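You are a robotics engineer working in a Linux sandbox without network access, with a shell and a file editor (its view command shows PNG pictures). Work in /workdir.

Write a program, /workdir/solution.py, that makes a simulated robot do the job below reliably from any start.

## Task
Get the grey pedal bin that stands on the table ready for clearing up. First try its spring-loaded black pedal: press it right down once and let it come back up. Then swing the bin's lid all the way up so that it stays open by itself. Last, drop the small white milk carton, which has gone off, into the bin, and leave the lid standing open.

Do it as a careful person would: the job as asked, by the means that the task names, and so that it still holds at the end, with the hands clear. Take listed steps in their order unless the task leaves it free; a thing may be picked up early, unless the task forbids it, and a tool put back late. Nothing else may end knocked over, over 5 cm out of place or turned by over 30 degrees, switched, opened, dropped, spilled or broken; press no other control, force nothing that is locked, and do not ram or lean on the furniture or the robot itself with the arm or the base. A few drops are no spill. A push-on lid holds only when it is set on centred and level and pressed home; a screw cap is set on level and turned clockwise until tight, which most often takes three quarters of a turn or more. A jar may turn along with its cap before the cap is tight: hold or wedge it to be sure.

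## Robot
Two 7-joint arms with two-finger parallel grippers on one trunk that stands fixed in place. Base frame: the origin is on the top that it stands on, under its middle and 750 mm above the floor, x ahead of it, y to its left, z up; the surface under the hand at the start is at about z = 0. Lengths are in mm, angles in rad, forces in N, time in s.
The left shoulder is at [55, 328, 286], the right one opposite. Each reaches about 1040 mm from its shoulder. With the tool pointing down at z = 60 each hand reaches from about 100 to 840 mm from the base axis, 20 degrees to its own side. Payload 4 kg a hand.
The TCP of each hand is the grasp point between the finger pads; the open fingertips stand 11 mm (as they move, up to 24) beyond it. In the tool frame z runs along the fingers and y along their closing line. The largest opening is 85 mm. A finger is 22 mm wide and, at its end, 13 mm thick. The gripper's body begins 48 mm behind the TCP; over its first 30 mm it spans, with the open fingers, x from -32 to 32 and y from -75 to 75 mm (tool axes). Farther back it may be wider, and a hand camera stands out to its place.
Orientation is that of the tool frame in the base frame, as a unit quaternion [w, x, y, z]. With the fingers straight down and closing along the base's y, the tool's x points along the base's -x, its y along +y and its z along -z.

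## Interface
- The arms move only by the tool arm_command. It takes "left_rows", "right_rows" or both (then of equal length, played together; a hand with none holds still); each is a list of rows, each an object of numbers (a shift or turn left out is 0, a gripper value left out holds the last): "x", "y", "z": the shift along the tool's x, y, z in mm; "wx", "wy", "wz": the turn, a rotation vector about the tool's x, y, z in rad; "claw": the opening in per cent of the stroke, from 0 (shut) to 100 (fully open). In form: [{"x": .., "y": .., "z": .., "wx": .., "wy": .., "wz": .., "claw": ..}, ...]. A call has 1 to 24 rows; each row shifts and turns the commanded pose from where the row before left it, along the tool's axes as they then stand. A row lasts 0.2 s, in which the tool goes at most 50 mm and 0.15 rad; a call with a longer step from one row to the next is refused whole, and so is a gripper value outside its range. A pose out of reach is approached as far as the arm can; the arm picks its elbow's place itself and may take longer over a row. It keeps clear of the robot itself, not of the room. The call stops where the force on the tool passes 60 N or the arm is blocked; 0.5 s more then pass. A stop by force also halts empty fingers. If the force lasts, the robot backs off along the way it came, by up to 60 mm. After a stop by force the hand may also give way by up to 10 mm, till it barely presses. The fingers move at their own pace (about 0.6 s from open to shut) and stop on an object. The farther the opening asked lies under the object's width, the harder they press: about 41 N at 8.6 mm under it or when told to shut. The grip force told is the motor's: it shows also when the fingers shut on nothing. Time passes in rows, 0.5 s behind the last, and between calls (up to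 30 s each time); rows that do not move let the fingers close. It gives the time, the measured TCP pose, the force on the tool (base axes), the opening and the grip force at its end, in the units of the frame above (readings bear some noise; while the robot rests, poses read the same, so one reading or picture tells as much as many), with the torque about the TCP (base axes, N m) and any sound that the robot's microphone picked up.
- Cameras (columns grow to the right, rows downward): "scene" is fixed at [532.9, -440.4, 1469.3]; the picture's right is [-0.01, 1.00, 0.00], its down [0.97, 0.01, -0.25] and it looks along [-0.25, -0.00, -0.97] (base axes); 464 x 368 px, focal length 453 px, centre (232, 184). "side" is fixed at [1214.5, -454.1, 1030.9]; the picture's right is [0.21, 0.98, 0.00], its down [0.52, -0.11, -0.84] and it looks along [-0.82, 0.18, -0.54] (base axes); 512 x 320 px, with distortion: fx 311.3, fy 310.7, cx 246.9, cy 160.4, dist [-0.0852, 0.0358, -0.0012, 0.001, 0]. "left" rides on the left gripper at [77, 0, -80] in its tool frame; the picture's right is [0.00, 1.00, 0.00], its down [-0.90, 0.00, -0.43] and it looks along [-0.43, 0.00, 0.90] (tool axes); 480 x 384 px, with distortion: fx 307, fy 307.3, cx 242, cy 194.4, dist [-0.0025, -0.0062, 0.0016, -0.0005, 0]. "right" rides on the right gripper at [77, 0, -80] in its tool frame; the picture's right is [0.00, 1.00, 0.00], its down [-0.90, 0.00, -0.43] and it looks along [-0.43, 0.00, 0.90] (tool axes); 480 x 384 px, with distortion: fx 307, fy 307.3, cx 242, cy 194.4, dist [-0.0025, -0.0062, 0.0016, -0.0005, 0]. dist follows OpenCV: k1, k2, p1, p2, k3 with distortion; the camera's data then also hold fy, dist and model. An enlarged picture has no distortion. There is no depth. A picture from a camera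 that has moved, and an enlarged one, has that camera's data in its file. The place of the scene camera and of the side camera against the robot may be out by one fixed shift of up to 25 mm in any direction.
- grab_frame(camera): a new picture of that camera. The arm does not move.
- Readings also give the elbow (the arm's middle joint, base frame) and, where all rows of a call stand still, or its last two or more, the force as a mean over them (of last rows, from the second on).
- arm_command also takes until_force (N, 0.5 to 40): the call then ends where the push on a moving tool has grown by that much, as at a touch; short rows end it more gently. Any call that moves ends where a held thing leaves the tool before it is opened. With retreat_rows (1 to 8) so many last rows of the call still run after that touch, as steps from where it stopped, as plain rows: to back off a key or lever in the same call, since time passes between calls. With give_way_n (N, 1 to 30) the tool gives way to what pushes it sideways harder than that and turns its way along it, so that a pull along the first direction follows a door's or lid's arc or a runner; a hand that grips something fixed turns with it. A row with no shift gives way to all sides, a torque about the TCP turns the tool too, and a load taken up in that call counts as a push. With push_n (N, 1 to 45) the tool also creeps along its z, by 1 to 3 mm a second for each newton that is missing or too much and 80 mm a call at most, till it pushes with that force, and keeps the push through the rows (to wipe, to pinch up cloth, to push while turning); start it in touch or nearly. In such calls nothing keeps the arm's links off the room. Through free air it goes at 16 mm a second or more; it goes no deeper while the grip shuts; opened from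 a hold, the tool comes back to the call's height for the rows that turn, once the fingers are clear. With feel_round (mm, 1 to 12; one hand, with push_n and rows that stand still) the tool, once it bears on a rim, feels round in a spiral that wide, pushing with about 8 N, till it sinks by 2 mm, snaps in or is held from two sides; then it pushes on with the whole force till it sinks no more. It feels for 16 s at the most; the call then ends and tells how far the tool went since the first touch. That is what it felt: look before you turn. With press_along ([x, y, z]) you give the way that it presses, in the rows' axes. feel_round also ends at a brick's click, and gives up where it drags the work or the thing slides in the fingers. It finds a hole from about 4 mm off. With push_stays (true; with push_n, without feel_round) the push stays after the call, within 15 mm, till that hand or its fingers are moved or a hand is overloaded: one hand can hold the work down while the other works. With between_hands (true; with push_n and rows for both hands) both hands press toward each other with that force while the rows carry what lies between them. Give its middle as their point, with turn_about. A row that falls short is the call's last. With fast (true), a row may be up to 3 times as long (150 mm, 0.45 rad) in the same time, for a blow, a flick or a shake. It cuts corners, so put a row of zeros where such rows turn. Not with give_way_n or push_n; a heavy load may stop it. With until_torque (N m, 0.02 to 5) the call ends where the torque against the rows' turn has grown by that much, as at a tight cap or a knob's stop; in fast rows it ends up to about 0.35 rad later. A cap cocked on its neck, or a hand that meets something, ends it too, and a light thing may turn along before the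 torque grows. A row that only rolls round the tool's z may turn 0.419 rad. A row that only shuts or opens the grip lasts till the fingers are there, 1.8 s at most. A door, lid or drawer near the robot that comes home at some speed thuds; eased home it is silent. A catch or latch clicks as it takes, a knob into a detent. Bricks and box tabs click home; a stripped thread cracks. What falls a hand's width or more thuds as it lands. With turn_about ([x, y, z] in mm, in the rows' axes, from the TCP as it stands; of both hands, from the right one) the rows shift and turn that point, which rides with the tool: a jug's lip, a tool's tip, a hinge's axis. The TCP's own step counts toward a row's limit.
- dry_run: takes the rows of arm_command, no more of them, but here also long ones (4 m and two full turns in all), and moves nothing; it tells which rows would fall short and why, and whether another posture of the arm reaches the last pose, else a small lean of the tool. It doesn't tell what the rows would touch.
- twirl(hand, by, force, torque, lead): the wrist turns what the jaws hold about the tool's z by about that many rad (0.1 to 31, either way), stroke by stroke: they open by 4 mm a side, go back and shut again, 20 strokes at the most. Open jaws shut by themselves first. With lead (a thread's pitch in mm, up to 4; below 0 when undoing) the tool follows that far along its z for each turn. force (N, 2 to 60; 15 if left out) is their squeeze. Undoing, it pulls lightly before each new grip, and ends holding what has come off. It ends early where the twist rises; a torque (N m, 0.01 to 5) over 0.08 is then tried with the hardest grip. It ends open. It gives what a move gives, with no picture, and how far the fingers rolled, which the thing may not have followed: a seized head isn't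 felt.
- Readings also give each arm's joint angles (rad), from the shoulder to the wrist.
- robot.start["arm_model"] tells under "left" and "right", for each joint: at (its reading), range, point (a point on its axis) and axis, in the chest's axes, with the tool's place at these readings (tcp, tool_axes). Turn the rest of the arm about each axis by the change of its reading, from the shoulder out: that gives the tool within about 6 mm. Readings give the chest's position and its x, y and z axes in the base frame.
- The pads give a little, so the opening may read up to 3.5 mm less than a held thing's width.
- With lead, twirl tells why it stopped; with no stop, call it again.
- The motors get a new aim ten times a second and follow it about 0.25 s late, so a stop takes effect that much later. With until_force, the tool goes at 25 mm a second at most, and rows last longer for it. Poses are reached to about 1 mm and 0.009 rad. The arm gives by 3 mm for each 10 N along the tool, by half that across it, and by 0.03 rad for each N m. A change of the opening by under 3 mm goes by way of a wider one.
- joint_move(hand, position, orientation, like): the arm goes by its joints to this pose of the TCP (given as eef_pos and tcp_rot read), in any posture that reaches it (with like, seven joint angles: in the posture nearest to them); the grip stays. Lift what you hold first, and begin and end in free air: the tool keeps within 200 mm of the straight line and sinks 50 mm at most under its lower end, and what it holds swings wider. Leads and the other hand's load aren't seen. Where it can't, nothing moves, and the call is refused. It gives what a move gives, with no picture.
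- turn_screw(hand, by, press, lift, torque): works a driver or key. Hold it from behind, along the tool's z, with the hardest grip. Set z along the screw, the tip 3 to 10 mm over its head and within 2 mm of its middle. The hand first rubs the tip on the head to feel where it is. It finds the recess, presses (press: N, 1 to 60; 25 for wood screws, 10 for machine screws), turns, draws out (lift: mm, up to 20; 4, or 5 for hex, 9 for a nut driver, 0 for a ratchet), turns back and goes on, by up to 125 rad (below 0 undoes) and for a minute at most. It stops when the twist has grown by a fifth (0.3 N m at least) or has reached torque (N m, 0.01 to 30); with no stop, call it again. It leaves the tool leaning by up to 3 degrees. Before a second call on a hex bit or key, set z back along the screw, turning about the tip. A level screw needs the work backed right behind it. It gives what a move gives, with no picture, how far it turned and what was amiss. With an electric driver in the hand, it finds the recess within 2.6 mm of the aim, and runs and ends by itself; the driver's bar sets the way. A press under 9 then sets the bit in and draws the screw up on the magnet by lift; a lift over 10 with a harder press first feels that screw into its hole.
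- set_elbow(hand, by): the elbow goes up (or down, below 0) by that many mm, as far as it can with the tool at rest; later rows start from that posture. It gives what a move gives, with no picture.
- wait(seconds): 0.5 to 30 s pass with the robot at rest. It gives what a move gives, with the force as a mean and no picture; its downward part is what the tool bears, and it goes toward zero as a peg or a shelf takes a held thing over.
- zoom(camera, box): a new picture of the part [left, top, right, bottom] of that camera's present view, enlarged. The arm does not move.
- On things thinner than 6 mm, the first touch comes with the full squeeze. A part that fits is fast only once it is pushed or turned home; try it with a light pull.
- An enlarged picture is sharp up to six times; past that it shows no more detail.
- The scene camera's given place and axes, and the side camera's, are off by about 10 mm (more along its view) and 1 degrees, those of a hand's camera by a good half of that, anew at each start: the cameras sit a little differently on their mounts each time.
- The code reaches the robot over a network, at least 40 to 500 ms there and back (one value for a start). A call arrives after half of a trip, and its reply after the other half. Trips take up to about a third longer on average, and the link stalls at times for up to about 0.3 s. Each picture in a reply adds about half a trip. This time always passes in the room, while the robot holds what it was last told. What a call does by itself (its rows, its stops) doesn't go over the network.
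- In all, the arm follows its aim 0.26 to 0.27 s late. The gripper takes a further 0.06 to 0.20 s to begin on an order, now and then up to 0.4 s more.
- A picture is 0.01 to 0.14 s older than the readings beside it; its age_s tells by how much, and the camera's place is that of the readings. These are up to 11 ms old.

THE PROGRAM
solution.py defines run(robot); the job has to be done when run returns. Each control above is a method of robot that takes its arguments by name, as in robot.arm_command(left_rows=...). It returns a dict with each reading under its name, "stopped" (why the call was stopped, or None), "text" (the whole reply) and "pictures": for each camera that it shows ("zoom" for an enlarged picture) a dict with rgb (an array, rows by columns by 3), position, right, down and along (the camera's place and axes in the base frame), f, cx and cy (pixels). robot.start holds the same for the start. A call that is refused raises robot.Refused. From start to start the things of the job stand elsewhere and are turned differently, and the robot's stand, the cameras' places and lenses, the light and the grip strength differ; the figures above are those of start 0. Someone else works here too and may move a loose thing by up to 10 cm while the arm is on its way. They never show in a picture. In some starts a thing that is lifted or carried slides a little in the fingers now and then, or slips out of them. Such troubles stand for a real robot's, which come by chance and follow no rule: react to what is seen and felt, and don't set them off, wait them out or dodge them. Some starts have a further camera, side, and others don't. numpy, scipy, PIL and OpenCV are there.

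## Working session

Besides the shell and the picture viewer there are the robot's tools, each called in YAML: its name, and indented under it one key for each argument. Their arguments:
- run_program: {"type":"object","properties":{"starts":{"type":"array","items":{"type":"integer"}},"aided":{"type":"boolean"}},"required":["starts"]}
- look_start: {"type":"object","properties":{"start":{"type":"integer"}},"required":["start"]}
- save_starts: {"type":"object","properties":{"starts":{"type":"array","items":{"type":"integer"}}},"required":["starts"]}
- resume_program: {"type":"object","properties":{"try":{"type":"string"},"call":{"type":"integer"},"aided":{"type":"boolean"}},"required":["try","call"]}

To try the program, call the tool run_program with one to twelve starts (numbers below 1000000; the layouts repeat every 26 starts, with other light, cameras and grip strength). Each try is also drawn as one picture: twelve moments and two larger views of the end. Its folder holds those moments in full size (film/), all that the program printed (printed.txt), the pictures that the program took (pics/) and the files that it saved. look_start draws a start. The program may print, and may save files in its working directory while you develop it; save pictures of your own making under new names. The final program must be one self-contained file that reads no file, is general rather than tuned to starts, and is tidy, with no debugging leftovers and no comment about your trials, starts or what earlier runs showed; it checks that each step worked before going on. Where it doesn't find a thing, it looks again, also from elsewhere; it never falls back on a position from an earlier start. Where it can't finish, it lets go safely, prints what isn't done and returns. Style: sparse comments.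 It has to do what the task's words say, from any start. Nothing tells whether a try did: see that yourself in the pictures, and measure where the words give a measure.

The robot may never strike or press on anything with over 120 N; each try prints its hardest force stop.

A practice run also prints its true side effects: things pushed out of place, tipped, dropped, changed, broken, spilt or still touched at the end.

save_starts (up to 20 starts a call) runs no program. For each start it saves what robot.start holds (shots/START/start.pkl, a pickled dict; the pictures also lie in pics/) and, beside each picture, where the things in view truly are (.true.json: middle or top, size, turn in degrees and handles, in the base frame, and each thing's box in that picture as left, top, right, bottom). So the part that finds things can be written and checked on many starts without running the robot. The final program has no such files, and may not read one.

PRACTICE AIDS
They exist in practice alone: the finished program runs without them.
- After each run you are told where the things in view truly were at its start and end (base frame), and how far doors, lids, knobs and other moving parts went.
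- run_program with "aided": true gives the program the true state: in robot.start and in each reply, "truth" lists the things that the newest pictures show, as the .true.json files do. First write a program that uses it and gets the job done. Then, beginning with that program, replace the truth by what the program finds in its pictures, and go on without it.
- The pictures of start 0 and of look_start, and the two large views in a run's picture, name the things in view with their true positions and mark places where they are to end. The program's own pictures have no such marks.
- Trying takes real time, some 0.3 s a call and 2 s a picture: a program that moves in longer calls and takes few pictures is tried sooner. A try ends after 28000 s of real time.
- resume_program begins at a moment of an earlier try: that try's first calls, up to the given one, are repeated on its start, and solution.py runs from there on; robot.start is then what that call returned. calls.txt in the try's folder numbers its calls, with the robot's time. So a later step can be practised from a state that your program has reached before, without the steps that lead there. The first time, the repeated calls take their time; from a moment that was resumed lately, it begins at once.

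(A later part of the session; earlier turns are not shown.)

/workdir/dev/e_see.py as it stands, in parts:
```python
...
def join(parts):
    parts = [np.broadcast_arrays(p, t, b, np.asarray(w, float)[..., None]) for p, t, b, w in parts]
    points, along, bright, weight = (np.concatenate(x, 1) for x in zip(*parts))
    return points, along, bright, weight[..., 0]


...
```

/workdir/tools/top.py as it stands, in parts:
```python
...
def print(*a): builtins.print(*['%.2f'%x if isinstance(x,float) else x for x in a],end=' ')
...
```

run_program:
  starts: [205,206,207,208,209,210,211,212,213,215,220,230]

```text
start 205: the program ran to its end; ended at 240 s after 102 calls; force stops 0; side effects: none; picture: runs/027_start205/film.png
truly, at the start (base frame, mm): pedal middle [250.0, -420.0, 39.0], turned to -0.0 degrees (shut 0.0, open 6.0); pedal bin lid middle [250.0, -569.0, 363.0], turned to -0.0 degrees (shut 0.0, open 94.0); milk carton middle [548.0, 21.0, 62.0], turned -43.0 degrees; spool of braid middle [330.0, 300.0, 11.0], turned -98.0 degrees; long wooden rule middle [410.0, 411.0, 2.0], turned 0.0 degrees; pedal bin middle [250.0, -570.0, 173.0], turned -180.0 degrees; sorting tray middle [530.0, 260.0, 18.0], turned -90.0 degrees; magnifying glass middle [320.0, 150.0, 9.0], turned -10.0 degrees; hook rig middle [555.0, -364.0, 0.0]; hook pouch middle [333.0, -131.0, 11.0]; hook rig middle [575.0, -353.0, 0.0]; empty pouch middle [505.0, -168.0, 2.0]
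truly, at the end (base frame, mm): pedal middle [250.0, -420.0, 39.0], turned to -0.0 degrees (shut 0.0, open 6.0); pedal bin lid middle [250.0, -718.0, 474.0], turned to 94.0 degrees (shut 0.0, open 94.0); milk carton middle [254.0, -614.0, 50.0], turned 176.0 degrees; spool of braid middle [330.0, 300.0, 11.0], turned -98.0 degrees; long wooden rule middle [410.0, 411.0, 2.0], turned 0.0 degrees; sorting tray middle [530.0, 260.0, 18.0], turned -90.0 degrees; magnifying glass middle [320.0, 150.0, 9.0], turned -10.0 degrees
truly, parts that move: pedal turns from 0 (shut) to 6 (open) degrees: -0 at the start, -0 to 6.5 on the way, -0 at the end; pedal bin lid turns from 0 (shut) to 94 (open) degrees: -0 at the start, -0 to 94 on the way, 94 at the end
Done: the pedal was tried, the carton is in the bin and the lid stands open.

start 206: the program ran to its end; ended at 220 s after 99 calls; force stops 0; side effects: none; picture: runs/027_start206/film.png
truly, at the start (base frame, mm): pedal middle [250.0, -420.0, 39.0], turned to -0.0 degrees (shut 0.0, open 6.0); pedal bin lid middle [250.0, -569.0, 363.0], turned to -0.0 degrees (shut 0.0, open 94.0); milk carton middle [562.0, -11.0, 63.0], turned -63.0 degrees; spool of braid middle [330.0, 300.0, 11.0], turned -98.0 degrees; long wooden rule middle [410.0, 411.0, 2.0], turned 0.0 degrees; pedal bin middle [250.0, -570.0, 173.0], turned -180.0 degrees; sorting tray middle [530.0, 260.0, 18.0], turned -90.0 degrees; magnifying glass middle [320.0, 150.0, 9.0], turned -10.0 degrees; hook rig middle [555.0, -364.0, 0.0]; hook pouch middle [333.0, -131.0, 11.0]; hook rig middle [575.0, -353.0, 0.0]; empty pouch middle [505.0, -168.0, 2.0]
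truly, at the end (base frame, mm): pedal middle [250.0, -420.0, 39.0], turned to -0.0 degrees (shut 0.0, open 6.0); pedal bin lid middle [250.0, -718.0, 474.0], turned to 94.0 degrees (shut 0.0, open 94.0); milk carton middle [239.0, -615.0, 53.0], turned -12.0 degrees; spool of braid middle [330.0, 300.0, 11.0], turned -98.0 degrees; long wooden rule middle [410.0, 411.0, 2.0], turned 0.0 degrees; sorting tray middle [530.0, 260.0, 18.0], turned -90.0 degrees; magnifying glass middle [320.0, 150.0, 9.0], turned -10.0 degrees
truly, parts that move: pedal turns from 0 (shut) to 6 (open) degrees: -0 at the start, -0 to 6.5 on the way, -0 at the end; pedal bin lid turns from 0 (shut) to 94 (open) degrees: -0 at the start, -0 to 94 on the way, 94 at the end
Done: the pedal was tried, the carton is in the bin and the lid stands open.

start 207: the program ran to its end; ended at 211 s after 96 calls; force stops 0; side effects: none; picture: runs/027_start207/film.png
truly, at the start (base frame, mm): pedal middle [250.0, -420.0, 39.0], turned to -0.0 degrees (shut 0.0, open 6.0); pedal bin lid middle [250.0, -569.0, 363.0], turned to -0.0 degrees (shut 0.0, open 94.0); milk carton middle [478.0, -186.0, 65.0], turned 177.0 degrees; spool of braid middle [330.0, 300.0, 11.0], turned -98.0 degrees; long wooden rule middle [410.0, 411.0, 2.0], turned 0.0 degrees; pedal bin middle [250.0, -570.0, 173.0], turned -180.0 degrees; sorting tray middle [530.0, 260.0, 18.0], turned -90.0 degrees; magnifying glass middle [320.0, 150.0, 9.0], turned -10.0 degrees; hook rig middle [555.0, -364.0, 0.0]; hook pouch middle [333.0, -131.0, 11.0]; hook rig middle [575.0, -353.0, 0.0]; empty pouch middle [511.0, -178.0, 2.0]
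truly, at the end (base frame, mm): pedal middle [250.0, -420.0, 39.0], turned to -0.0 degrees (shut 0.0, open 6.0); pedal bin lid middle [250.0, -718.0, 474.0], turned to 94.0 degrees (shut 0.0, open 94.0); milk carton middle [288.0, -600.0, 93.0], turned -104.0 degrees; spool of braid middle [330.0, 300.0, 11.0], turned -98.0 degrees; long wooden rule middle [410.0, 411.0, 2.0], turned 0.0 degrees; sorting tray middle [530.0, 260.0, 18.0], turned -90.0 degrees; magnifying glass middle [320.0, 150.0, 9.0], turned -10.0 degrees
truly, parts that move: pedal turns from 0 (shut) to 6 (open) degrees: -0 at the start, -0 to 6.5 on the way, -0 at the end; pedal bin lid turns from 0 (shut) to 94 (open) degrees: -0 at the start, -0 to 94 on the way, 94 at the end
Done: the pedal was tried, the carton is in the bin and the lid stands open.

start 208: the program ran to its end; ended at 223 s after 101 calls; force stops 0; side effects: none; picture: runs/027_start208/film.png
truly, at the start (base frame, mm): pedal middle [250.0, -420.0, 39.0], turned to -0.0 degrees (shut 0.0, open 6.0); pedal bin lid middle [250.0, -569.0, 363.0], turned to -0.0 degrees (shut 0.0, open 94.0); milk carton middle [586.0, -48.0, 63.0], turned -155.0 degrees; spool of braid middle [330.0, 300.0, 11.0], turned -98.0 degrees; long wooden rule middle [410.0, 411.0, 2.0], turned 0.0 degrees; pedal bin middle [250.0, -570.0, 173.0], turned -180.0 degrees; sorting tray middle [530.0, 260.0, 18.0], turned -90.0 degrees; magnifying glass middle [320.0, 150.0, 9.0], turned -10.0 degrees; hook rig middle [555.0, -364.0, 0.0]; hook pouch middle [333.0, -131.0, 11.0]; hook rig middle [575.0, -353.0, 0.0]; empty pouch middle [505.0, -168.0, 2.0]
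truly, at the end (base frame, mm): pedal middle [250.0, -420.0, 39.0], turned to -0.0 degrees (shut 0.0, open 6.0); pedal bin lid middle [250.0, -718.0, 474.0], turned to 94.0 degrees (shut 0.0, open 94.0); milk carton middle [292.0, -584.0, 53.0], turned -97.0 degrees; spool of braid middle [330.0, 300.0, 11.0], turned -98.0 degrees; long wooden rule middle [410.0, 411.0, 2.0], turned 0.0 degrees; sorting tray middle [530.0, 260.0, 18.0], turned -90.0 degrees; magnifying glass middle [320.0, 150.0, 9.0], turned -10.0 degrees
truly, parts that move: pedal turns from 0 (shut) to 6 (open) degrees: -0 at the start, -0 to 6.5 on the way, -0 at the end; pedal bin lid turns from 0 (shut) to 94 (open) degrees: -0 at the start, -0 to 94 on the way, 94 at the end
Done: the pedal was tried, the carton is in the bin and the lid stands open.

start 209: the program ran to its end; ended at 203 s after 98 calls; force stops 0; side effects: none; picture: runs/027_start209/film.png
truly, at the start (base frame, mm): pedal middle [250.0, -420.0, 39.0], turned to -0.0 degrees (shut 0.0, open 6.0); pedal bin lid middle [250.0, -569.0, 363.0], turned to -0.0 degrees (shut 0.0, open 94.0); milk carton middle [567.0, 8.0, 62.0], turned -170.0 degrees; spool of braid middle [330.0, 300.0, 11.0], turned -98.0 degrees; long wooden rule middle [410.0, 411.0, 2.0], turned 0.0 degrees; pedal bin middle [250.0, -570.0, 173.0], turned -180.0 degrees; sorting tray middle [530.0, 260.0, 18.0], turned -90.0 degrees; magnifying glass middle [320.0, 150.0, 9.0], turned -10.0 degrees; hook rig middle [555.0, -364.0, 0.0]; hook pouch middle [333.0, -131.0, 11.0]; hook rig middle [575.0, -353.0, 0.0]; empty pouch middle [505.0, -168.0, 2.0]
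truly, at the end (base frame, mm): pedal middle [250.0, -420.0, 39.0], turned to -0.0 degrees (shut 0.0, open 6.0); pedal bin lid middle [250.0, -718.0, 474.0], turned to 94.0 degrees (shut 0.0, open 94.0); milk carton middle [306.0, -590.0, 91.0], turned -142.0 degrees; bin top [250.0, -570.0, 24.0], turned 180.0 degrees; spool of braid middle [330.0, 300.0, 11.0], turned -98.0 degrees; long wooden rule middle [410.0, 411.0, 2.0], turned 0.0 degrees; sorting tray middle [530.0, 260.0, 18.0], turned -90.0 degrees; magnifying glass middle [320.0, 150.0, 9.0], turned -10.0 degrees
truly, parts that move: pedal turns from 0 (shut) to 6 (open) degrees: -0 at the start, -0 to 6.5 on the way, -0 at the end; pedal bin lid turns from 0 (shut) to 94 (open) degrees: -0 at the start, -0 to 94 on the way, 94 at the end
Done: the pedal was tried, the carton is in the bin and the lid stands open.

start 210: the program ran to its end; ended at 212 s after 100 calls; force stops 0; side effects: none; picture: runs/027_start210/film.png
truly, at the start (base frame, mm): pedal middle [250.0, -420.0, 39.0], turned to -0.0 degrees (shut 0.0, open 6.0); pedal bin lid middle [250.0, -569.0, 363.0], turned to -0.0 degrees (shut 0.0, open 94.0); milk carton middle [562.0, -98.0, 64.0], turned 57.0 degrees; spool of braid middle [330.0, 300.0, 11.0], turned -98.0 degrees; long wooden rule middle [410.0, 411.0, 2.0], turned 0.0 degrees; pedal bin middle [250.0, -570.0, 173.0], turned -180.0 degrees; sorting tray middle [530.0, 260.0, 18.0], turned -90.0 degrees; magnifying glass middle [320.0, 150.0, 9.0], turned -10.0 degrees; hook rig middle [555.0, -364.0, 0.0]; hook pouch middle [333.0, -131.0, 11.0]; hook rig middle [575.0, -353.0, 0.0]; empty pouch middle [505.0, -168.0, 2.0]
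truly, at the end (base frame, mm): pedal middle [250.0, -420.0, 39.0], turned to -0.0 degrees (shut 0.0, open 6.0); pedal bin lid middle [250.0, -718.0, 474.0], turned to 94.0 degrees (shut 0.0, open 94.0); milk carton middle [222.0, -607.0, 50.0], turned 131.0 degrees; spool of braid middle [330.0, 300.0, 11.0], turned -98.0 degrees; long wooden rule middle [410.0, 411.0, 2.0], turned 0.0 degrees; sorting tray middle [530.0, 260.0, 18.0], turned -90.0 degrees; magnifying glass middle [320.0, 150.0, 9.0], turned -10.0 degrees
truly, parts that move: pedal turns from 0 (shut) to 6 (open) degrees: -0 at the start, -0 to 6.5 on the way, -0 at the end; pedal bin lid turns from 0 (shut) to 94 (open) degrees: -0 at the start, -0 to 94 on the way, 94 at the end
Done: the pedal was tried, the carton is in the bin and the lid stands open.

start 211: the program ran to its end; ended at 210 s after 96 calls; force stops 0; side effects: none; picture: runs/027_start211/film.png
truly, at the start (base frame, mm): pedal middle [658.0, 615.0, 39.0], turned to -0.0 degrees (shut 0.0, open 6.0); pedal bin lid middle [552.0, 721.0, 363.0], turned to -0.0 degrees (shut 0.0, open 94.0); milk carton middle [663.0, 118.0, 63.0], turned 69.0 degrees; hook rig middle [430.0, 317.0, 0.0]; hook rig middle [406.0, 285.0, 0.0]; hook rig middle [437.0, 325.0, 0.0]; hook rig middle [475.0, 338.0, 0.0]; hook rig middle [482.0, 360.0, 0.0]; unsorted hook rig middle [302.0, -158.0, 0.0]
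truly, at the end (base frame, mm): pedal middle [658.0, 615.0, 39.0], turned to -0.0 degrees (shut 0.0, open 6.0); pedal bin lid middle [447.0, 826.0, 474.0], turned to 94.0 degrees (shut 0.0, open 94.0); milk carton middle [508.0, 703.0, 53.0], turned 105.0 degrees; unsorted hook rig middle [302.0, -158.0, 0.0]
truly, parts that move: pedal turns from 0 (shut) to 6 (open) degrees: -0 at the start, -0 to 6.5 on the way, -0 at the end; pedal bin lid turns from 0 (shut) to 94 (open) degrees: -0 at the start, -0 to 94 on the way, 94 at the end
Done: the pedal was tried, the carton is in the bin and the lid stands open.

start 212: the program ran to its end; ended at 210 s after 98 calls; force stops 0; side effects: none; picture: runs/027_start212/film.png
truly, at the start (base frame, mm): pedal middle [250.0, -420.0, 39.0], turned to -0.0 degrees (shut 0.0, open 6.0); pedal bin lid middle [250.0, -569.0, 363.0], turned to -0.0 degrees (shut 0.0, open 94.0); milk carton middle [507.0, 54.0, 62.0], turned 39.0 degrees; spool of braid middle [330.0, 300.0, 11.0], turned -98.0 degrees; long wooden rule middle [410.0, 411.0, 2.0], turned 0.0 degrees; pedal bin middle [250.0, -570.0, 173.0], turned -180.0 degrees; sorting tray middle [530.0, 260.0, 18.0], turned -90.0 degrees; magnifying glass middle [320.0, 150.0, 9.0], turned -10.0 degrees; hook rig middle [555.0, -364.0, 0.0]; hook pouch middle [333.0, -131.0, 11.0]; hook rig middle [575.0, -353.0, 0.0]; empty pouch middle [505.0, -168.0, 2.0]
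truly, at the end (base frame, mm): pedal middle [250.0, -420.0, 39.0], turned to -0.0 degrees (shut 0.0, open 6.0); pedal bin lid middle [250.0, -718.0, 474.0], turned to 94.0 degrees (shut 0.0, open 94.0); milk carton middle [211.0, -547.0, 50.0], turned 2.0 degrees; bin top [250.0, -570.0, 24.0], turned -180.0 degrees; spool of braid middle [330.0, 300.0, 11.0], turned -98.0 degrees; long wooden rule middle [410.0, 411.0, 2.0], turned 0.0 degrees; sorting tray middle [530.0, 260.0, 18.0], turned -90.0 degrees; magnifying glass middle [320.0, 150.0, 9.0], turned -10.0 degrees
truly, parts that move: pedal turns from 0 (shut) to 6 (open) degrees: -0 at the start, -0 to 6.5 on the way, -0 at the end; pedal bin lid turns from 0 (shut) to 94 (open) degrees: -0 at the start, -0 to 94 on the way, 94 at the end
Done: the pedal was tried, the carton is in the bin and the lid stands open.

start 213: the program ran to its end; ended at 235 s after 114 calls; force stops 0; side effects: none; picture: runs/027_start213/film.png
truly, at the start (base frame, mm): pedal middle [250.0, -420.0, 39.0], turned to -0.0 degrees (shut 0.0, open 6.0); pedal bin lid middle [250.0, -569.0, 363.0], turned to -0.0 degrees (shut 0.0, open 94.0); milk carton middle [455.0, -336.0, 62.0], turned -169.0 degrees; spool of braid middle [330.0, 300.0, 11.0], turned -98.0 degrees; long wooden rule middle [410.0, 411.0, 2.0], turned 0.0 degrees; pedal bin middle [250.0, -570.0, 173.0], turned -180.0 degrees; sorting tray middle [530.0, 260.0, 18.0], turned -90.0 degrees; magnifying glass middle [320.0, 150.0, 9.0], turned -10.0 degrees; hook rig middle [555.0, -364.0, 0.0]; hook pouch middle [333.0, -131.0, 11.0]; hook rig middle [575.0, -353.0, 0.0]; empty pouch middle [505.0, -168.0, 2.0]
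truly, at the end (base frame, mm): pedal middle [250.0, -420.0, 39.0], turned to -0.0 degrees (shut 0.0, open 6.0); pedal bin lid middle [250.0, -718.0, 474.0], turned to 94.0 degrees (shut 0.0, open 94.0); milk carton middle [293.0, -558.0, 50.0], turned -180.0 degrees; bin top [250.0, -570.0, 24.0], turned -180.0 degrees; spool of braid middle [330.0, 300.0, 11.0], turned -98.0 degrees; long wooden rule middle [410.0, 411.0, 2.0], turned 0.0 degrees; sorting tray middle [530.0, 260.0, 18.0], turned -90.0 degrees; magnifying glass middle [320.0, 150.0, 9.0], turned -10.0 degrees
truly, parts that move: pedal turns from 0 (shut) to 6 (open) degrees: -0 at the start, -0 to 6.5 on the way, -0 at the end; pedal bin lid turns from 0 (shut) to 94 (open) degrees: -0 at the start, -0 to 94 on the way, 94 at the end
Done: the pedal was tried, the carton is in the bin and the lid stands open.

start 215: the program ran to its end; ended at 287 s after 136 calls; force stops 0; side effects: none; picture: runs/027_start215/film.png
truly, at the start (base frame, mm): pedal middle [658.0, 615.0, 39.0], turned to -0.0 degrees (shut 0.0, open 6.0); pedal bin lid middle [552.0, 721.0, 363.0], turned to -0.0 degrees (shut 0.0, open 94.0); milk carton middle [718.0, 211.0, 64.0], turned -78.0 degrees; hook rig middle [430.0, 317.0, 0.0]; hook rig middle [406.0, 285.0, 0.0]; hook rig middle [437.0, 325.0, 0.0]; hook rig middle [475.0, 338.0, 0.0]; hook rig middle [482.0, 360.0, 0.0]; unsorted hook rig middle [302.0, -158.0, 0.0]
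truly, at the end (base frame, mm): pedal middle [658.0, 616.0, 39.0], turned to -0.0 degrees (shut 0.0, open 6.0); pedal bin lid middle [447.0, 826.0, 474.0], turned to 94.0 degrees (shut 0.0, open 94.0); milk carton middle [520.0, 766.0, 53.0], turned -22.0 degrees; bin top [552.0, 721.0, 24.0], turned 45.0 degrees; unsorted hook rig middle [302.0, -158.0, 0.0]
truly, parts that move: pedal turns from 0 (shut) to 6 (open) degrees: -0 at the start, -0 to 6.5 on the way, -0 at the end; pedal bin lid turns from 0 (shut) to 94 (open) degrees: -0 at the start, -0 to 94 on the way, 94 at the end
Done: the pedal was tried, the carton is in the bin and the lid stands open.

start 220: the program ran to its end; ended at 182 s after 95 calls; force stops 0; side effects: none; picture: runs/027_start220/film.png
truly, at the start (base frame, mm): pedal middle [658.0, 615.0, 39.0], turned to -0.0 degrees (shut 0.0, open 6.0); pedal bin lid middle [552.0, 721.0, 363.0], turned to -0.0 degrees (shut 0.0, open 94.0); milk carton middle [650.0, 230.0, 65.0], turned 67.0 degrees; hook rig middle [430.0, 317.0, 0.0]; hook rig middle [406.0, 285.0, 0.0]; hook rig middle [437.0, 325.0, 0.0]; hook rig middle [475.0, 338.0, 0.0]; hook rig middle [482.0, 360.0, 0.0]; unsorted hook rig middle [302.0, -158.0, 0.0]
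truly, at the end (base frame, mm): pedal middle [658.0, 615.0, 39.0], turned to -0.0 degrees (shut 0.0, open 6.0); pedal bin lid middle [447.0, 826.0, 474.0], turned to 94.0 degrees (shut 0.0, open 94.0); milk carton middle [520.0, 692.0, 50.0], turned -45.0 degrees; unsorted hook rig middle [302.0, -158.0, 0.0]
truly, parts that move: pedal turns from 0 (shut) to 6 (open) degrees: -0 at the start, -0 to 6.5 on the way, -0 at the end; pedal bin lid turns from 0 (shut) to 94 (open) degrees: -0 at the start, -0 to 94 on the way, 94 at the end
Done: the pedal was tried, the carton is in the bin and the lid stands open.

start 230: the program ran to its end; ended at 333 s after 142 calls; force stops 0; side effects: none; picture: runs/027_start230/film.png
truly, at the start (base frame, mm): pedal middle [250.0, -420.0, 39.0], turned to -0.0 degrees (shut 0.0, open 6.0); pedal bin lid middle [250.0, -569.0, 363.0], turned to -0.0 degrees (shut 0.0, open 94.0); milk carton middle [342.0, -303.0, 62.0], turned 139.0 degrees; spool of braid middle [330.0, 300.0, 11.0], turned -98.0 degrees; long wooden rule middle [410.0, 411.0, 2.0], turned 0.0 degrees; pedal bin middle [250.0, -570.0, 173.0], turned -180.0 degrees; sorting tray middle [530.0, 260.0, 18.0], turned -90.0 degrees; magnifying glass middle [320.0, 150.0, 9.0], turned -10.0 degrees; hook rig middle [555.0, -364.0, 0.0]; hook pouch middle [333.0, -131.0, 11.0]; hook rig middle [575.0, -353.0, 0.0]; empty pouch middle [505.0, -168.0, 2.0]
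truly, at the end (base frame, mm): pedal middle [250.0, -420.0, 39.0], turned to -0.0 degrees (shut 0.0, open 6.0); pedal bin lid middle [250.0, -718.0, 474.0], turned to 94.0 degrees (shut 0.0, open 94.0); milk carton middle [290.0, -551.0, 53.0], turned -51.0 degrees; spool of braid middle [330.0, 300.0, 11.0], turned -98.0 degrees; long wooden rule middle [410.0, 411.0, 2.0], turned 0.0 degrees; sorting tray middle [530.0, 260.0, 18.0], turned -90.0 degrees; magnifying glass middle [320.0, 150.0, 9.0], turned -10.0 degrees
truly, parts that move: pedal turns from 0 (shut) to 6 (open) degrees: -0 at the start, -0 to 6.5 on the way, -0 at the end; pedal bin lid turns from 0 (shut) to 94 (open) degrees: -0 at the start, -0 to 94 on the way, 94 at the end
Done: the pedal was tried, the carton is in the bin and the lid stands open.
```

```bash
cd /workdir && for s in 213 215 230; do echo == $s; cut -c1-170 runs/027_start$s/calls.txt | awk '{print}' | grep -v "arm_command.*-2.0" | head -150 | cut -c1-150 | awk 'NR%1==0' | python3 -c "
import sys,re
prev=None;n=0
for l in sys.stdin:
    l=l.strip()
    print(l[:140])
" | head -12; done; echo; grep -il "thud\|left the tool" runs/027_start*/calls.txt
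```

```text
== 213
1 0.1 s grab_frame
2 0.2 s grab_frame
3 0.3 s grab_frame
4 0.5 s grab_frame
5 5.7 s joint_move
6 9.1 s joint_move
7 9.2 s grab_frame
8 10.1 s grab_frame
9 10.5 s grab_frame
10 15.4 s joint_move
11 15.4 s grab_frame
12 21.7 s joint_move
== 215
1 0.2 s grab_frame
2 0.6 s grab_frame
3 1.1 s grab_frame
4 1.5 s grab_frame
5 6.2 s joint_move
6 8.6 s joint_move
7 8.8 s grab_frame
8 10.0 s grab_frame
9 10.7 s grab_frame
10 16.5 s joint_move
11 21.4 s joint_move
12 21.7 s grab_frame
== 230
1 0.1 s grab_frame
2 0.5 s grab_frame
3 0.8 s grab_frame
4 1.1 s grab_frame
5 6.4 s joint_move
6 10.1 s joint_move
7 10.3 s grab_frame
8 11.3 s grab_frame
9 11.9 s grab_frame
10 16.6 s joint_move
11 19.9 s joint_move
12 23.0 s joint_move
```

View /workdir/runs/027_start215/film.png

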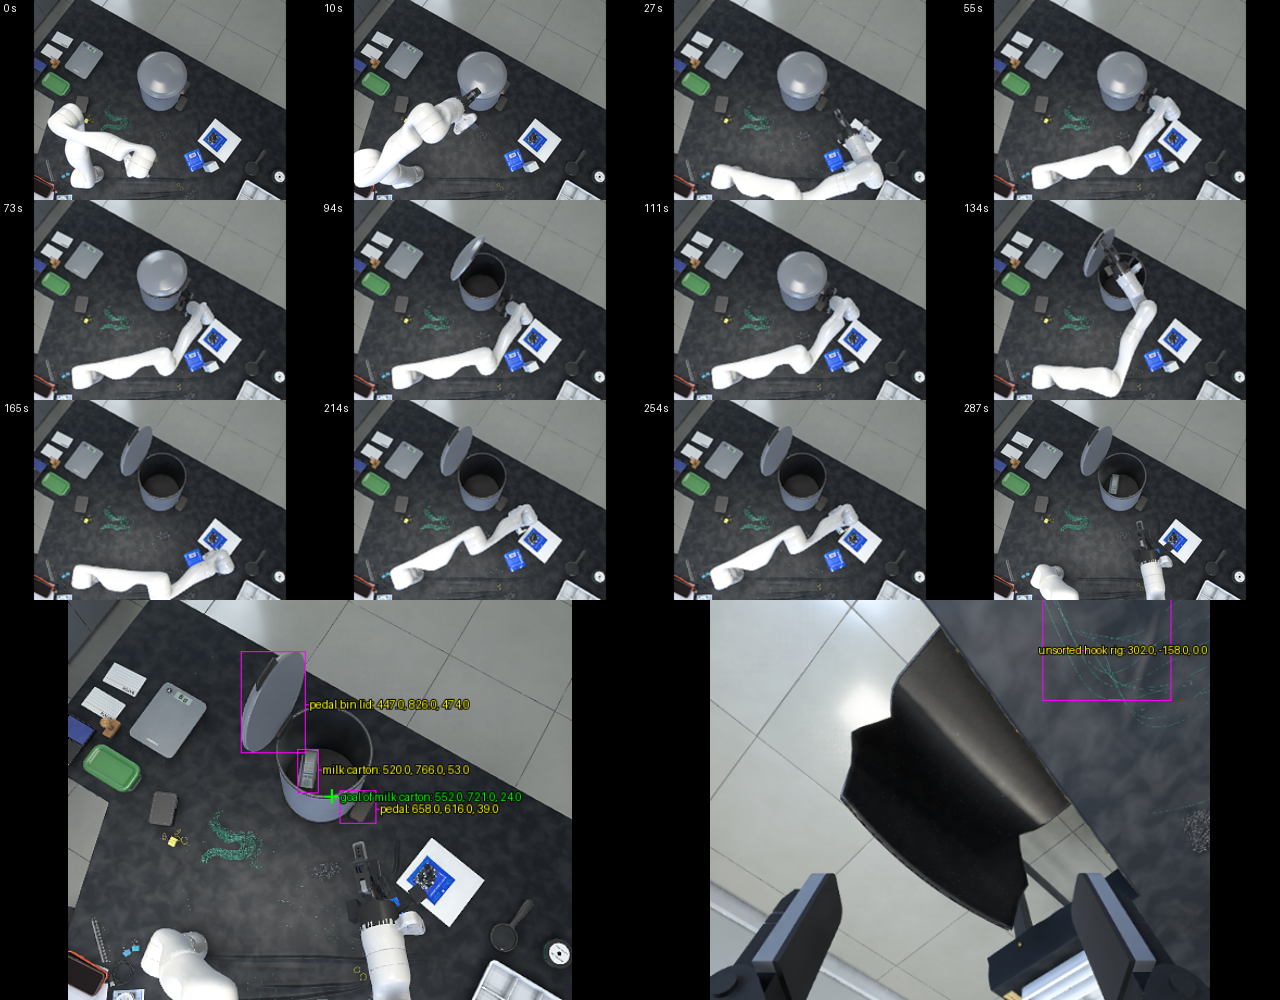

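```bash
cd /workdir && for s in 213 215 230; do echo == $s; python3 - <<EOF
import re
rows=[l.split() for l in open('runs/027_start$s/calls.txt')]
out=[];
for r in rows:
    k=r[3]+(' '+' '.join(r[4:]) if len(r)>4 else '')
    if out and out[-1][0]==k: out[-1][1]+=1
    else: out.append([k,1,r[0],r[1]])
print('; '.join(f"{o[2]}@{o[3]} {o[0].replace('grab_frame','pic').replace('joint_move','jm').replace('arm_command','ac')}x{o[1]}" for o in out))
EOF
done; ls runs/027_start215/pics | grep -v json | tr '\n' ' '; cat tools/pics.py
```

```text
== 213
1@0.1 picx4; 5@5.7 jmx2; 7@9.2 picx3; 10@15.4 jmx1; 11@15.4 picx1; 12@21.7 jmx1; 13@21.8 picx1; 14@23.6 acx1; 15@23.6 picx4; 19@37.9 jmx1; 20@37.9 picx1; 21@41.7 jmx1; 22@41.8 picx1; 23@44.0 acx1; 24@51.6 jmx2; 26@52.9 picx1; 27@57.5 acx33; 60@106.7 jmx4; 64@113.5 picx1; 65@117.1 acx7; 72@138.5 jmx7; 79@151.7 picx1; 80@153.2 acx1; 81@156.2 jmx2; 83@157.9 picx1; 84@163.4 jmx1; 85@163.4 picx1; 86@167.0 jmx12; 98@188.9 picx1; 99@194.5 acx4; 103@203.8 jmx3; 106@214.8 acx4; 110@228.2 jmx1; 111@228.2 picx1; 112@231.6 jmx2; 114@234.5 picx1
== 215
1@0.2 picx4; 5@6.2 jmx2; 7@8.8 picx3; 10@16.5 jmx2; 12@21.7 picx1; 13@26.7 jmx1; 14@26.9 picx1; 15@29.0 acx1; 16@29.3 picx4; 20@43.1 jmx1; 21@43.3 picx1; 22@47.1 jmx1; 23@47.4 picx1; 24@49.8 acx1; 25@54.9 jmx1; 26@55.2 picx1; 27@60.1 acx36; 63@114.4 jmx2; 65@117.6 picx1; 66@121.5 acx7; 73@144.0 jmx1; 74@144.2 picx1; 75@146.2 acx1; 76@149.0 jmx1; 77@149.2 picx1; 78@152.9 jmx1; 79@153.1 picx1; 80@158.3 jmx1; 81@158.6 picx1; 82@165.2 acx3; 85@173.8 jmx3; 88@179.5 picx1; 89@181.5 jmx1; 90@181.7 picx1; 91@184.1 jmx1; 92@184.4 picx1; 93@186.2 acx1; 94@189.1 jmx2; 96@191.9 picx1; 97@194.0 jmx1; 98@194.2 picx1; 99@197.9 jmx1; 100@198.2 picx1; 101@203.4 jmx1; 102@203.7 picx1; 103@207.9 jmx1; 104@208.2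 picx1; 105@214.3 acx6; 111@225.6 jmx2; 113@227.3 picx1; 114@231.9 jmx1; 115@232.2 picx1; 116@237.0 jmx1; 117@237.2 picx1; 118@240.4 jmx1; 119@240.7 picx1; 120@246.2 jmx2; 122@248.0 picx1; 123@254.2 acx3; 126@263.6 jmx2; 128@271.3 acx4; 132@280.9 jmx1; 133@281.2 picx1; 134@284.2 jmx2; 136@287.2 picx1
== 230
1@0.1 picx4; 5@6.4 jmx2; 7@10.3 picx3; 10@16.6 jmx3; 13@23.2 picx1; 14@27.2 jmx1; 15@27.4 picx1; 16@29.5 acx1; 17@29.7 picx4; 21@42.4 jmx1; 22@42.6 picx1; 23@47.2 jmx1; 24@47.4 picx1; 25@49.7 acx3; 28@56.4 jmx1; 29@56.6 picx1; 30@62.7 jmx1; 31@62.9 picx1; 32@66.5 jmx1; 33@66.7 picx1; 34@71.0 jmx1; 35@71.2 picx1; 36@77.0 acx4; 40@85.3 jmx2; 42@93.2 acx5; 47@106.8 jmx1; 48@106.9 picx1; 49@110.8 jmx1; 50@110.9 picx1; 51@114.2 jmx3; 54@119.8 picx1; 55@124.7 jmx3; 58@130.3 picx1; 59@133.5 acx1; 60@140.9 jmx2; 62@148.1 picx1; 63@152.9 acx34; 97@209.2 jmx5; 102@220.1 picx1; 103@224.2 acx7; 110@245.0 jmx1; 111@245.2 picx1; 112@246.9 acx1; 113@251.5 jmx1; 114@251.7 picx1; 115@255.8 jmx1; 116@256.0 picx1; 117@262.4 jmx3; 120@266.8 picx1; 121@271.3 jmx2; 123@275.3 picx1; 124@279.9 jmx1; 125@280.1 picx1; 126@286.0 acx4; 130@297.4 jmx3; 133@309.7 acx4; 137@323.7 jmx1; 138@323.9 picx1; 139@327.4 jmx3; 142@332.6 picx1
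000_left.png 000_right.png 000_scene.png 000_side.png 001_scene.png 002_side.png 003_left.png 004_right.png 008_left.png 009_scene.png 010_side.png 014_left.png 017_left.png 020_scene.png 021_side.png 022_left.png 023_right.png 026_left.png 028_left.png 032_left.png 082_left.png 094_left.png 097_left.png 100_left.png 102_left.png 111_left.png 113_left.png 115_left.png 120_left.png 122_left.png 124_left.png 127_left.png 129_left.png 140_left.png 142_left.png 144_left.png 147_left.png 150_left.png 163_left.png 167_left.png import sys,glob,cv2,numpy as np
exec(open('tools/common.py').read())
# pics.py run first count scale cols
fs=[f for f in sorted(glob.glob('runs/%s/pics/*.png'%sys.argv[1])) if int(os.path.basename(f)[:3])>=int(sys.argv[2])][:int(sys.argv[3])]; sc=float(sys.argv[4]); ims=[]
for f in fs:
    im=cv2.resize(cv2.imread(f),None,fx=sc,fy=sc,interpolation=cv2.INTER_AREA); cv2.putText(im,os.path.basename(f)[:-4],(3,14),0,0.5,(0,255,255),1); ims.append(im)
cv2.imwrite('view/a.png',tile(ims,int(sys.argv[5])))
```

```bash
cd /workdir && python3 tools/pics.py 027_start215 97 16 0.66 4
```

```text
(no output)
```

View /workdir/view/a.png

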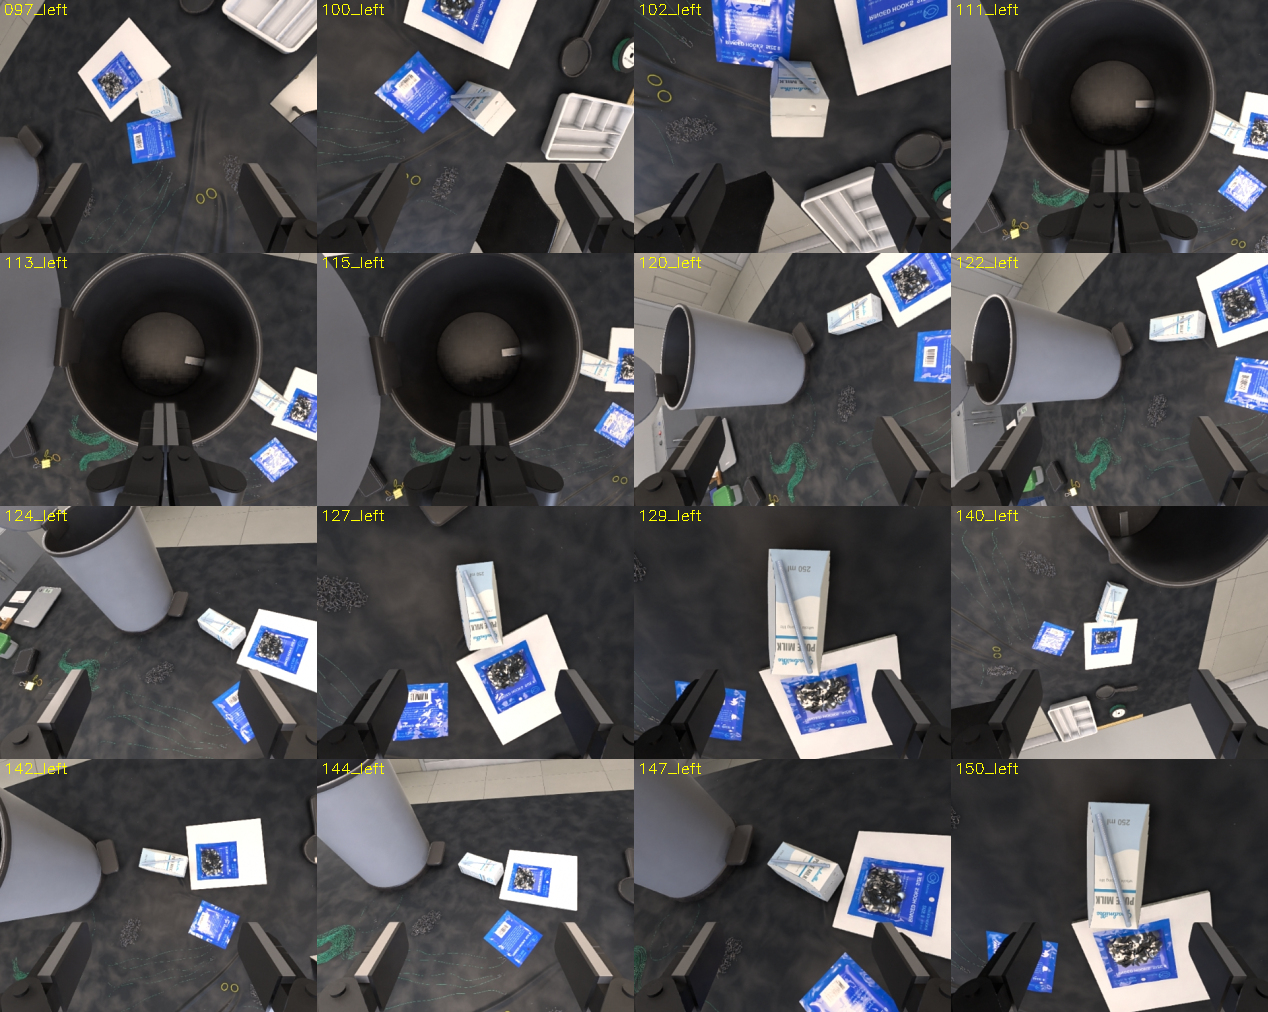

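run_program:
  starts: [214,216,217,218,219,221,222]

```text
start 214: the program ran to its end; ended at 198 s after 100 calls; force stops 0; side effects: none; picture: runs/028_start214/film.png
truly, at the start (base frame, mm): pedal middle [250.0, -420.0, 39.0], turned to -0.0 degrees (shut 0.0, open 6.0); pedal bin lid middle [250.0, -569.0, 363.0], turned to -0.0 degrees (shut 0.0, open 94.0); milk carton middle [501.0, -7.0, 62.0], turned -39.0 degrees; spool of braid middle [330.0, 300.0, 11.0], turned -98.0 degrees; long wooden rule middle [410.0, 411.0, 2.0], turned 0.0 degrees; pedal bin middle [250.0, -570.0, 173.0], turned -180.0 degrees; sorting tray middle [530.0, 260.0, 18.0], turned -90.0 degrees; magnifying glass middle [320.0, 150.0, 9.0], turned -10.0 degrees; hook rig middle [555.0, -364.0, 0.0]; hook pouch middle [333.0, -131.0, 11.0]; hook rig middle [575.0, -353.0, 0.0]; empty pouch middle [505.0, -168.0, 2.0]
truly, at the end (base frame, mm): pedal middle [250.0, -420.0, 39.0], turned to -0.0 degrees (shut 0.0, open 6.0); pedal bin lid middle [250.0, -718.0, 474.0], turned to 94.0 degrees (shut 0.0, open 94.0); milk carton middle [271.0, -516.0, 91.0], turned -32.0 degrees; spool of braid middle [330.0, 300.0, 11.0], turned -98.0 degrees; long wooden rule middle [410.0, 411.0, 2.0], turned 0.0 degrees; sorting tray middle [530.0, 260.0, 18.0], turned -90.0 degrees; magnifying glass middle [320.0, 150.0, 9.0], turned -10.0 degrees
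truly, parts that move: pedal turns from 0 (shut) to 6 (open) degrees: -0 at the start, -0 to 6.5 on the way, -0 at the end; pedal bin lid turns from 0 (shut) to 94 (open) degrees: -0 at the start, -0 to 94 on the way, 94 at the end
Done: the pedal was tried, the carton is in the bin and the lid stands open.

start 216: the program ran to its end; ended at 215 s after 94 calls; force stops 0; side effects: none; picture: runs/028_start216/film.png
truly, at the start (base frame, mm): pedal middle [250.0, -420.0, 39.0], turned to -0.0 degrees (shut 0.0, open 6.0); pedal bin lid middle [250.0, -569.0, 363.0], turned to -0.0 degrees (shut 0.0, open 94.0); milk carton middle [573.0, -114.0, 64.0], turned 123.0 degrees; spool of braid middle [330.0, 300.0, 11.0], turned -98.0 degrees; long wooden rule middle [410.0, 411.0, 2.0], turned 0.0 degrees; pedal bin middle [250.0, -570.0, 173.0], turned -180.0 degrees; sorting tray middle [530.0, 260.0, 18.0], turned -90.0 degrees; magnifying glass middle [320.0, 150.0, 9.0], turned -10.0 degrees; hook rig middle [555.0, -364.0, 0.0]; hook pouch middle [333.0, -131.0, 11.0]; hook rig middle [575.0, -353.0, 0.0]; empty pouch middle [505.0, -168.0, 2.0]
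truly, at the end (base frame, mm): pedal middle [250.0, -420.0, 39.0], turned to -0.0 degrees (shut 0.0, open 6.0); pedal bin lid middle [250.0, -718.0, 474.0], turned to 94.0 degrees (shut 0.0, open 94.0); milk carton middle [219.0, -534.0, 50.0], turned -175.0 degrees; bin top [250.0, -570.0, 24.0], turned 180.0 degrees; spool of braid middle [330.0, 300.0, 11.0], turned -98.0 degrees; long wooden rule middle [410.0, 411.0, 2.0], turned 0.0 degrees; sorting tray middle [530.0, 260.0, 18.0], turned -90.0 degrees; magnifying glass middle [320.0, 150.0, 9.0], turned -10.0 degrees
truly, parts that move: pedal turns from 0 (shut) to 6 (open) degrees: -0 at the start, -0 to 6.5 on the way, -0 at the end; pedal bin lid turns from 0 (shut) to 94 (open) degrees: -0 at the start, -0 to 94 on the way, 94 at the end
Done: the pedal was tried, the carton is in the bin and the lid stands open.

start 217: the program ran to its end; ended at 244 s after 112 calls; force stops 0; side effects: none; picture: runs/028_start217/film.png
truly, at the start (base frame, mm): pedal middle [250.0, -420.0, 39.0], turned to -0.0 degrees (shut 0.0, open 6.0); pedal bin lid middle [250.0, -569.0, 363.0], turned to -0.0 degrees (shut 0.0, open 94.0); milk carton middle [582.0, -9.0, 62.0], turned -161.0 degrees; spool of braid middle [330.0, 300.0, 11.0], turned -98.0 degrees; long wooden rule middle [410.0, 411.0, 2.0], turned 0.0 degrees; pedal bin middle [250.0, -570.0, 173.0], turned -180.0 degrees; sorting tray middle [530.0, 260.0, 18.0], turned -90.0 degrees; magnifying glass middle [320.0, 150.0, 9.0], turned -10.0 degrees; hook rig middle [555.0, -364.0, 0.0]; hook pouch middle [333.0, -131.0, 11.0]; hook rig middle [575.0, -353.0, 0.0]; empty pouch middle [505.0, -168.0, 2.0]
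truly, at the end (base frame, mm): pedal middle [250.0, -420.0, 39.0], turned to -0.0 degrees (shut 0.0, open 6.0); pedal bin lid middle [250.0, -718.0, 474.0], turned to 94.0 degrees (shut 0.0, open 94.0); milk carton middle [202.0, -594.0, 89.0], turned 106.0 degrees; bin top [250.0, -570.0, 24.0], turned -180.0 degrees; spool of braid middle [330.0, 300.0, 11.0], turned -98.0 degrees; long wooden rule middle [410.0, 411.0, 2.0], turned 0.0 degrees; sorting tray middle [530.0, 260.0, 18.0], turned -90.0 degrees; magnifying glass middle [320.0, 150.0, 9.0], turned -10.0 degrees
truly, parts that move: pedal turns from 0 (shut) to 6 (open) degrees: -0 at the start, -0 to 6.5 on the way, -0 at the end; pedal bin lid turns from 0 (shut) to 94 (open) degrees: -0 at the start, -0 to 94 on the way, 94 at the end
Done: the pedal was tried, the carton is in the bin and the lid stands open.

start 218: the program ran to its end; ended at 242 s after 115 calls; force stops 0; side effects: none; picture: runs/028_start218/film.png
truly, at the start (base frame, mm): pedal middle [250.0, -420.0, 39.0], turned to -0.0 degrees (shut 0.0, open 6.0); pedal bin lid middle [250.0, -569.0, 363.0], turned to -0.0 degrees (shut 0.0, open 94.0); milk carton middle [487.0, -71.0, 63.0], turned -134.0 degrees; spool of braid middle [330.0, 300.0, 11.0], turned -98.0 degrees; long wooden rule middle [410.0, 411.0, 2.0], turned 0.0 degrees; pedal bin middle [250.0, -570.0, 173.0], turned -180.0 degrees; sorting tray middle [530.0, 260.0, 18.0], turned -90.0 degrees; magnifying glass middle [320.0, 150.0, 9.0], turned -10.0 degrees; hook rig middle [555.0, -364.0, 0.0]; hook pouch middle [333.0, -131.0, 11.0]; hook rig middle [575.0, -353.0, 0.0]; empty pouch middle [505.0, -169.0, 2.0]
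truly, at the end (base frame, mm): pedal middle [250.0, -420.0, 39.0], turned to -0.0 degrees (shut 0.0, open 6.0); pedal bin lid middle [250.0, -718.0, 474.0], turned to 94.0 degrees (shut 0.0, open 94.0); milk carton middle [266.0, -555.0, 50.0], turned 32.0 degrees; spool of braid middle [330.0, 300.0, 11.0], turned -98.0 degrees; long wooden rule middle [410.0, 411.0, 2.0], turned 0.0 degrees; sorting tray middle [530.0, 260.0, 18.0], turned -90.0 degrees; magnifying glass middle [320.0, 150.0, 9.0], turned -10.0 degrees
truly, parts that move: pedal turns from 0 (shut) to 6 (open) degrees: -0 at the start, -0 to 6.5 on the way, -0 at the end; pedal bin lid turns from 0 (shut) to 94 (open) degrees: -0 at the start, -0 to 94 on the way, 94 at the end
Done: the pedal was tried, the carton is in the bin and the lid stands open.

start 219: the program ran to its end; ended at 253 s after 118 calls; force stops 0; side effects: none; picture: runs/028_start219/film.png
truly, at the start (base frame, mm): pedal middle [250.0, -420.0, 39.0], turned to -0.0 degrees (shut 0.0, open 6.0); pedal bin lid middle [250.0, -569.0, 363.0], turned to -0.0 degrees (shut 0.0, open 94.0); milk carton middle [524.0, 16.0, 62.0], turned 97.0 degrees; spool of braid middle [330.0, 300.0, 11.0], turned -98.0 degrees; long wooden rule middle [410.0, 411.0, 2.0], turned 0.0 degrees; pedal bin middle [250.0, -570.0, 173.0], turned -180.0 degrees; sorting tray middle [530.0, 260.0, 18.0], turned -90.0 degrees; magnifying glass middle [320.0, 150.0, 9.0], turned -10.0 degrees; hook rig middle [555.0, -364.0, 0.0]; hook pouch middle [333.0, -131.0, 11.0]; hook rig middle [575.0, -353.0, 0.0]; empty pouch middle [505.0, -168.0, 2.0]
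truly, at the end (base frame, mm): pedal middle [250.0, -420.0, 39.0], turned to -0.0 degrees (shut 0.0, open 6.0); pedal bin lid middle [250.0, -718.0, 474.0], turned to 94.0 degrees (shut 0.0, open 94.0); milk carton middle [243.0, -615.0, 50.0], turned 159.0 degrees; bin top [250.0, -570.0, 24.0], turned -180.0 degrees; spool of braid middle [330.0, 300.0, 11.0], turned -98.0 degrees; long wooden rule middle [410.0, 411.0, 2.0], turned 0.0 degrees; sorting tray middle [530.0, 260.0, 18.0], turned -90.0 degrees; magnifying glass middle [320.0, 150.0, 9.0], turned -10.0 degrees
truly, parts that move: pedal turns from 0 (shut) to 6 (open) degrees: -0 at the start, -0 to 6.5 on the way, -0 at the end; pedal bin lid turns from 0 (shut) to 94 (open) degrees: -0 at the start, -0 to 94 on the way, 94 at the end
Done: the pedal was tried, the carton is in the bin and the lid stands open.

start 221: the program ran to its end; ended at 196 s after 95 calls; force stops 0; side effects: none; picture: runs/028_start221/film.png
truly, at the start (base frame, mm): pedal middle [250.0, -420.0, 39.0], turned to -0.0 degrees (shut 0.0, open 6.0); pedal bin lid middle [250.0, -569.0, 363.0], turned to -0.0 degrees (shut 0.0, open 94.0); milk carton middle [505.0, -254.0, 63.0], turned 83.0 degrees; spool of braid middle [330.0, 300.0, 11.0], turned -98.0 degrees; long wooden rule middle [410.0, 411.0, 2.0], turned 0.0 degrees; pedal bin middle [250.0, -570.0, 173.0], turned -180.0 degrees; sorting tray middle [530.0, 260.0, 18.0], turned -90.0 degrees; magnifying glass middle [320.0, 150.0, 9.0], turned -10.0 degrees; hook rig middle [555.0, -364.0, 0.0]; hook pouch middle [333.0, -131.0, 11.0]; hook rig middle [575.0, -353.0, 0.0]; empty pouch middle [505.0, -167.0, 2.0]
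truly, at the end (base frame, mm): pedal middle [250.0, -420.0, 39.0], turned to -0.0 degrees (shut 0.0, open 6.0); pedal bin lid middle [250.0, -718.0, 474.0], turned to 94.0 degrees (shut 0.0, open 94.0); milk carton middle [295.0, -527.0, 53.0], turned 26.0 degrees; bin top [250.0, -570.0, 24.0], turned -180.0 degrees; spool of braid middle [330.0, 300.0, 11.0], turned -98.0 degrees; long wooden rule middle [410.0, 411.0, 2.0], turned 0.0 degrees; sorting tray middle [530.0, 260.0, 18.0], turned -90.0 degrees; magnifying glass middle [320.0, 150.0, 9.0], turned -10.0 degrees
truly, parts that move: pedal turns from 0 (shut) to 6 (open) degrees: -0 at the start, -0 to 6.5 on the way, -0 at the end; pedal bin lid turns from 0 (shut) to 94 (open) degrees: -0 at the start, -0 to 94 on the way, 94 at the end
Done: the pedal was tried, the carton is in the bin and the lid stands open.

start 222: the program ran to its end; ended at 191 s after 99 calls; force stops 0; side effects: none; picture: runs/028_start222/film.png
truly, at the start (base frame, mm): pedal middle [250.0, -420.0, 39.0], turned to -0.0 degrees (shut 0.0, open 6.0); pedal bin lid middle [250.0, -569.0, 363.0], turned to -0.0 degrees (shut 0.0, open 94.0); milk carton middle [474.0, 61.0, 62.0], turned -16.0 degrees; spool of braid middle [330.0, 300.0, 11.0], turned -98.0 degrees; long wooden rule middle [410.0, 411.0, 2.0], turned 0.0 degrees; pedal bin middle [250.0, -570.0, 173.0], turned -180.0 degrees; sorting tray middle [530.0, 260.0, 18.0], turned -90.0 degrees; magnifying glass middle [320.0, 150.0, 9.0], turned -10.0 degrees; hook rig middle [555.0, -364.0, 0.0]; hook pouch middle [333.0, -131.0, 11.0]; hook rig middle [575.0, -353.0, 0.0]; empty pouch middle [505.0, -168.0, 2.0]
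truly, at the end (base frame, mm): pedal middle [250.0, -420.0, 39.0], turned to -0.0 degrees (shut 0.0, open 6.0); pedal bin lid middle [250.0, -718.0, 474.0], turned to 94.0 degrees (shut 0.0, open 94.0); milk carton middle [256.0, -525.0, 53.0], turned 175.0 degrees; spool of braid middle [330.0, 300.0, 11.0], turned -98.0 degrees; long wooden rule middle [410.0, 411.0, 2.0], turned 0.0 degrees; sorting tray middle [530.0, 260.0, 18.0], turned -90.0 degrees; magnifying glass middle [320.0, 150.0, 9.0], turned -10.0 degrees
truly, parts that move: pedal turns from 0 (shut) to 6 (open) degrees: -0 at the start, -0 to 6.5 on the way, -0 at the end; pedal bin lid turns from 0 (shut) to 94 (open) degrees: -0 at the start, -0 to 94 on the way, 94 at the end
Done: the pedal was tried, the carton is in the bin and the lid stands open.
```

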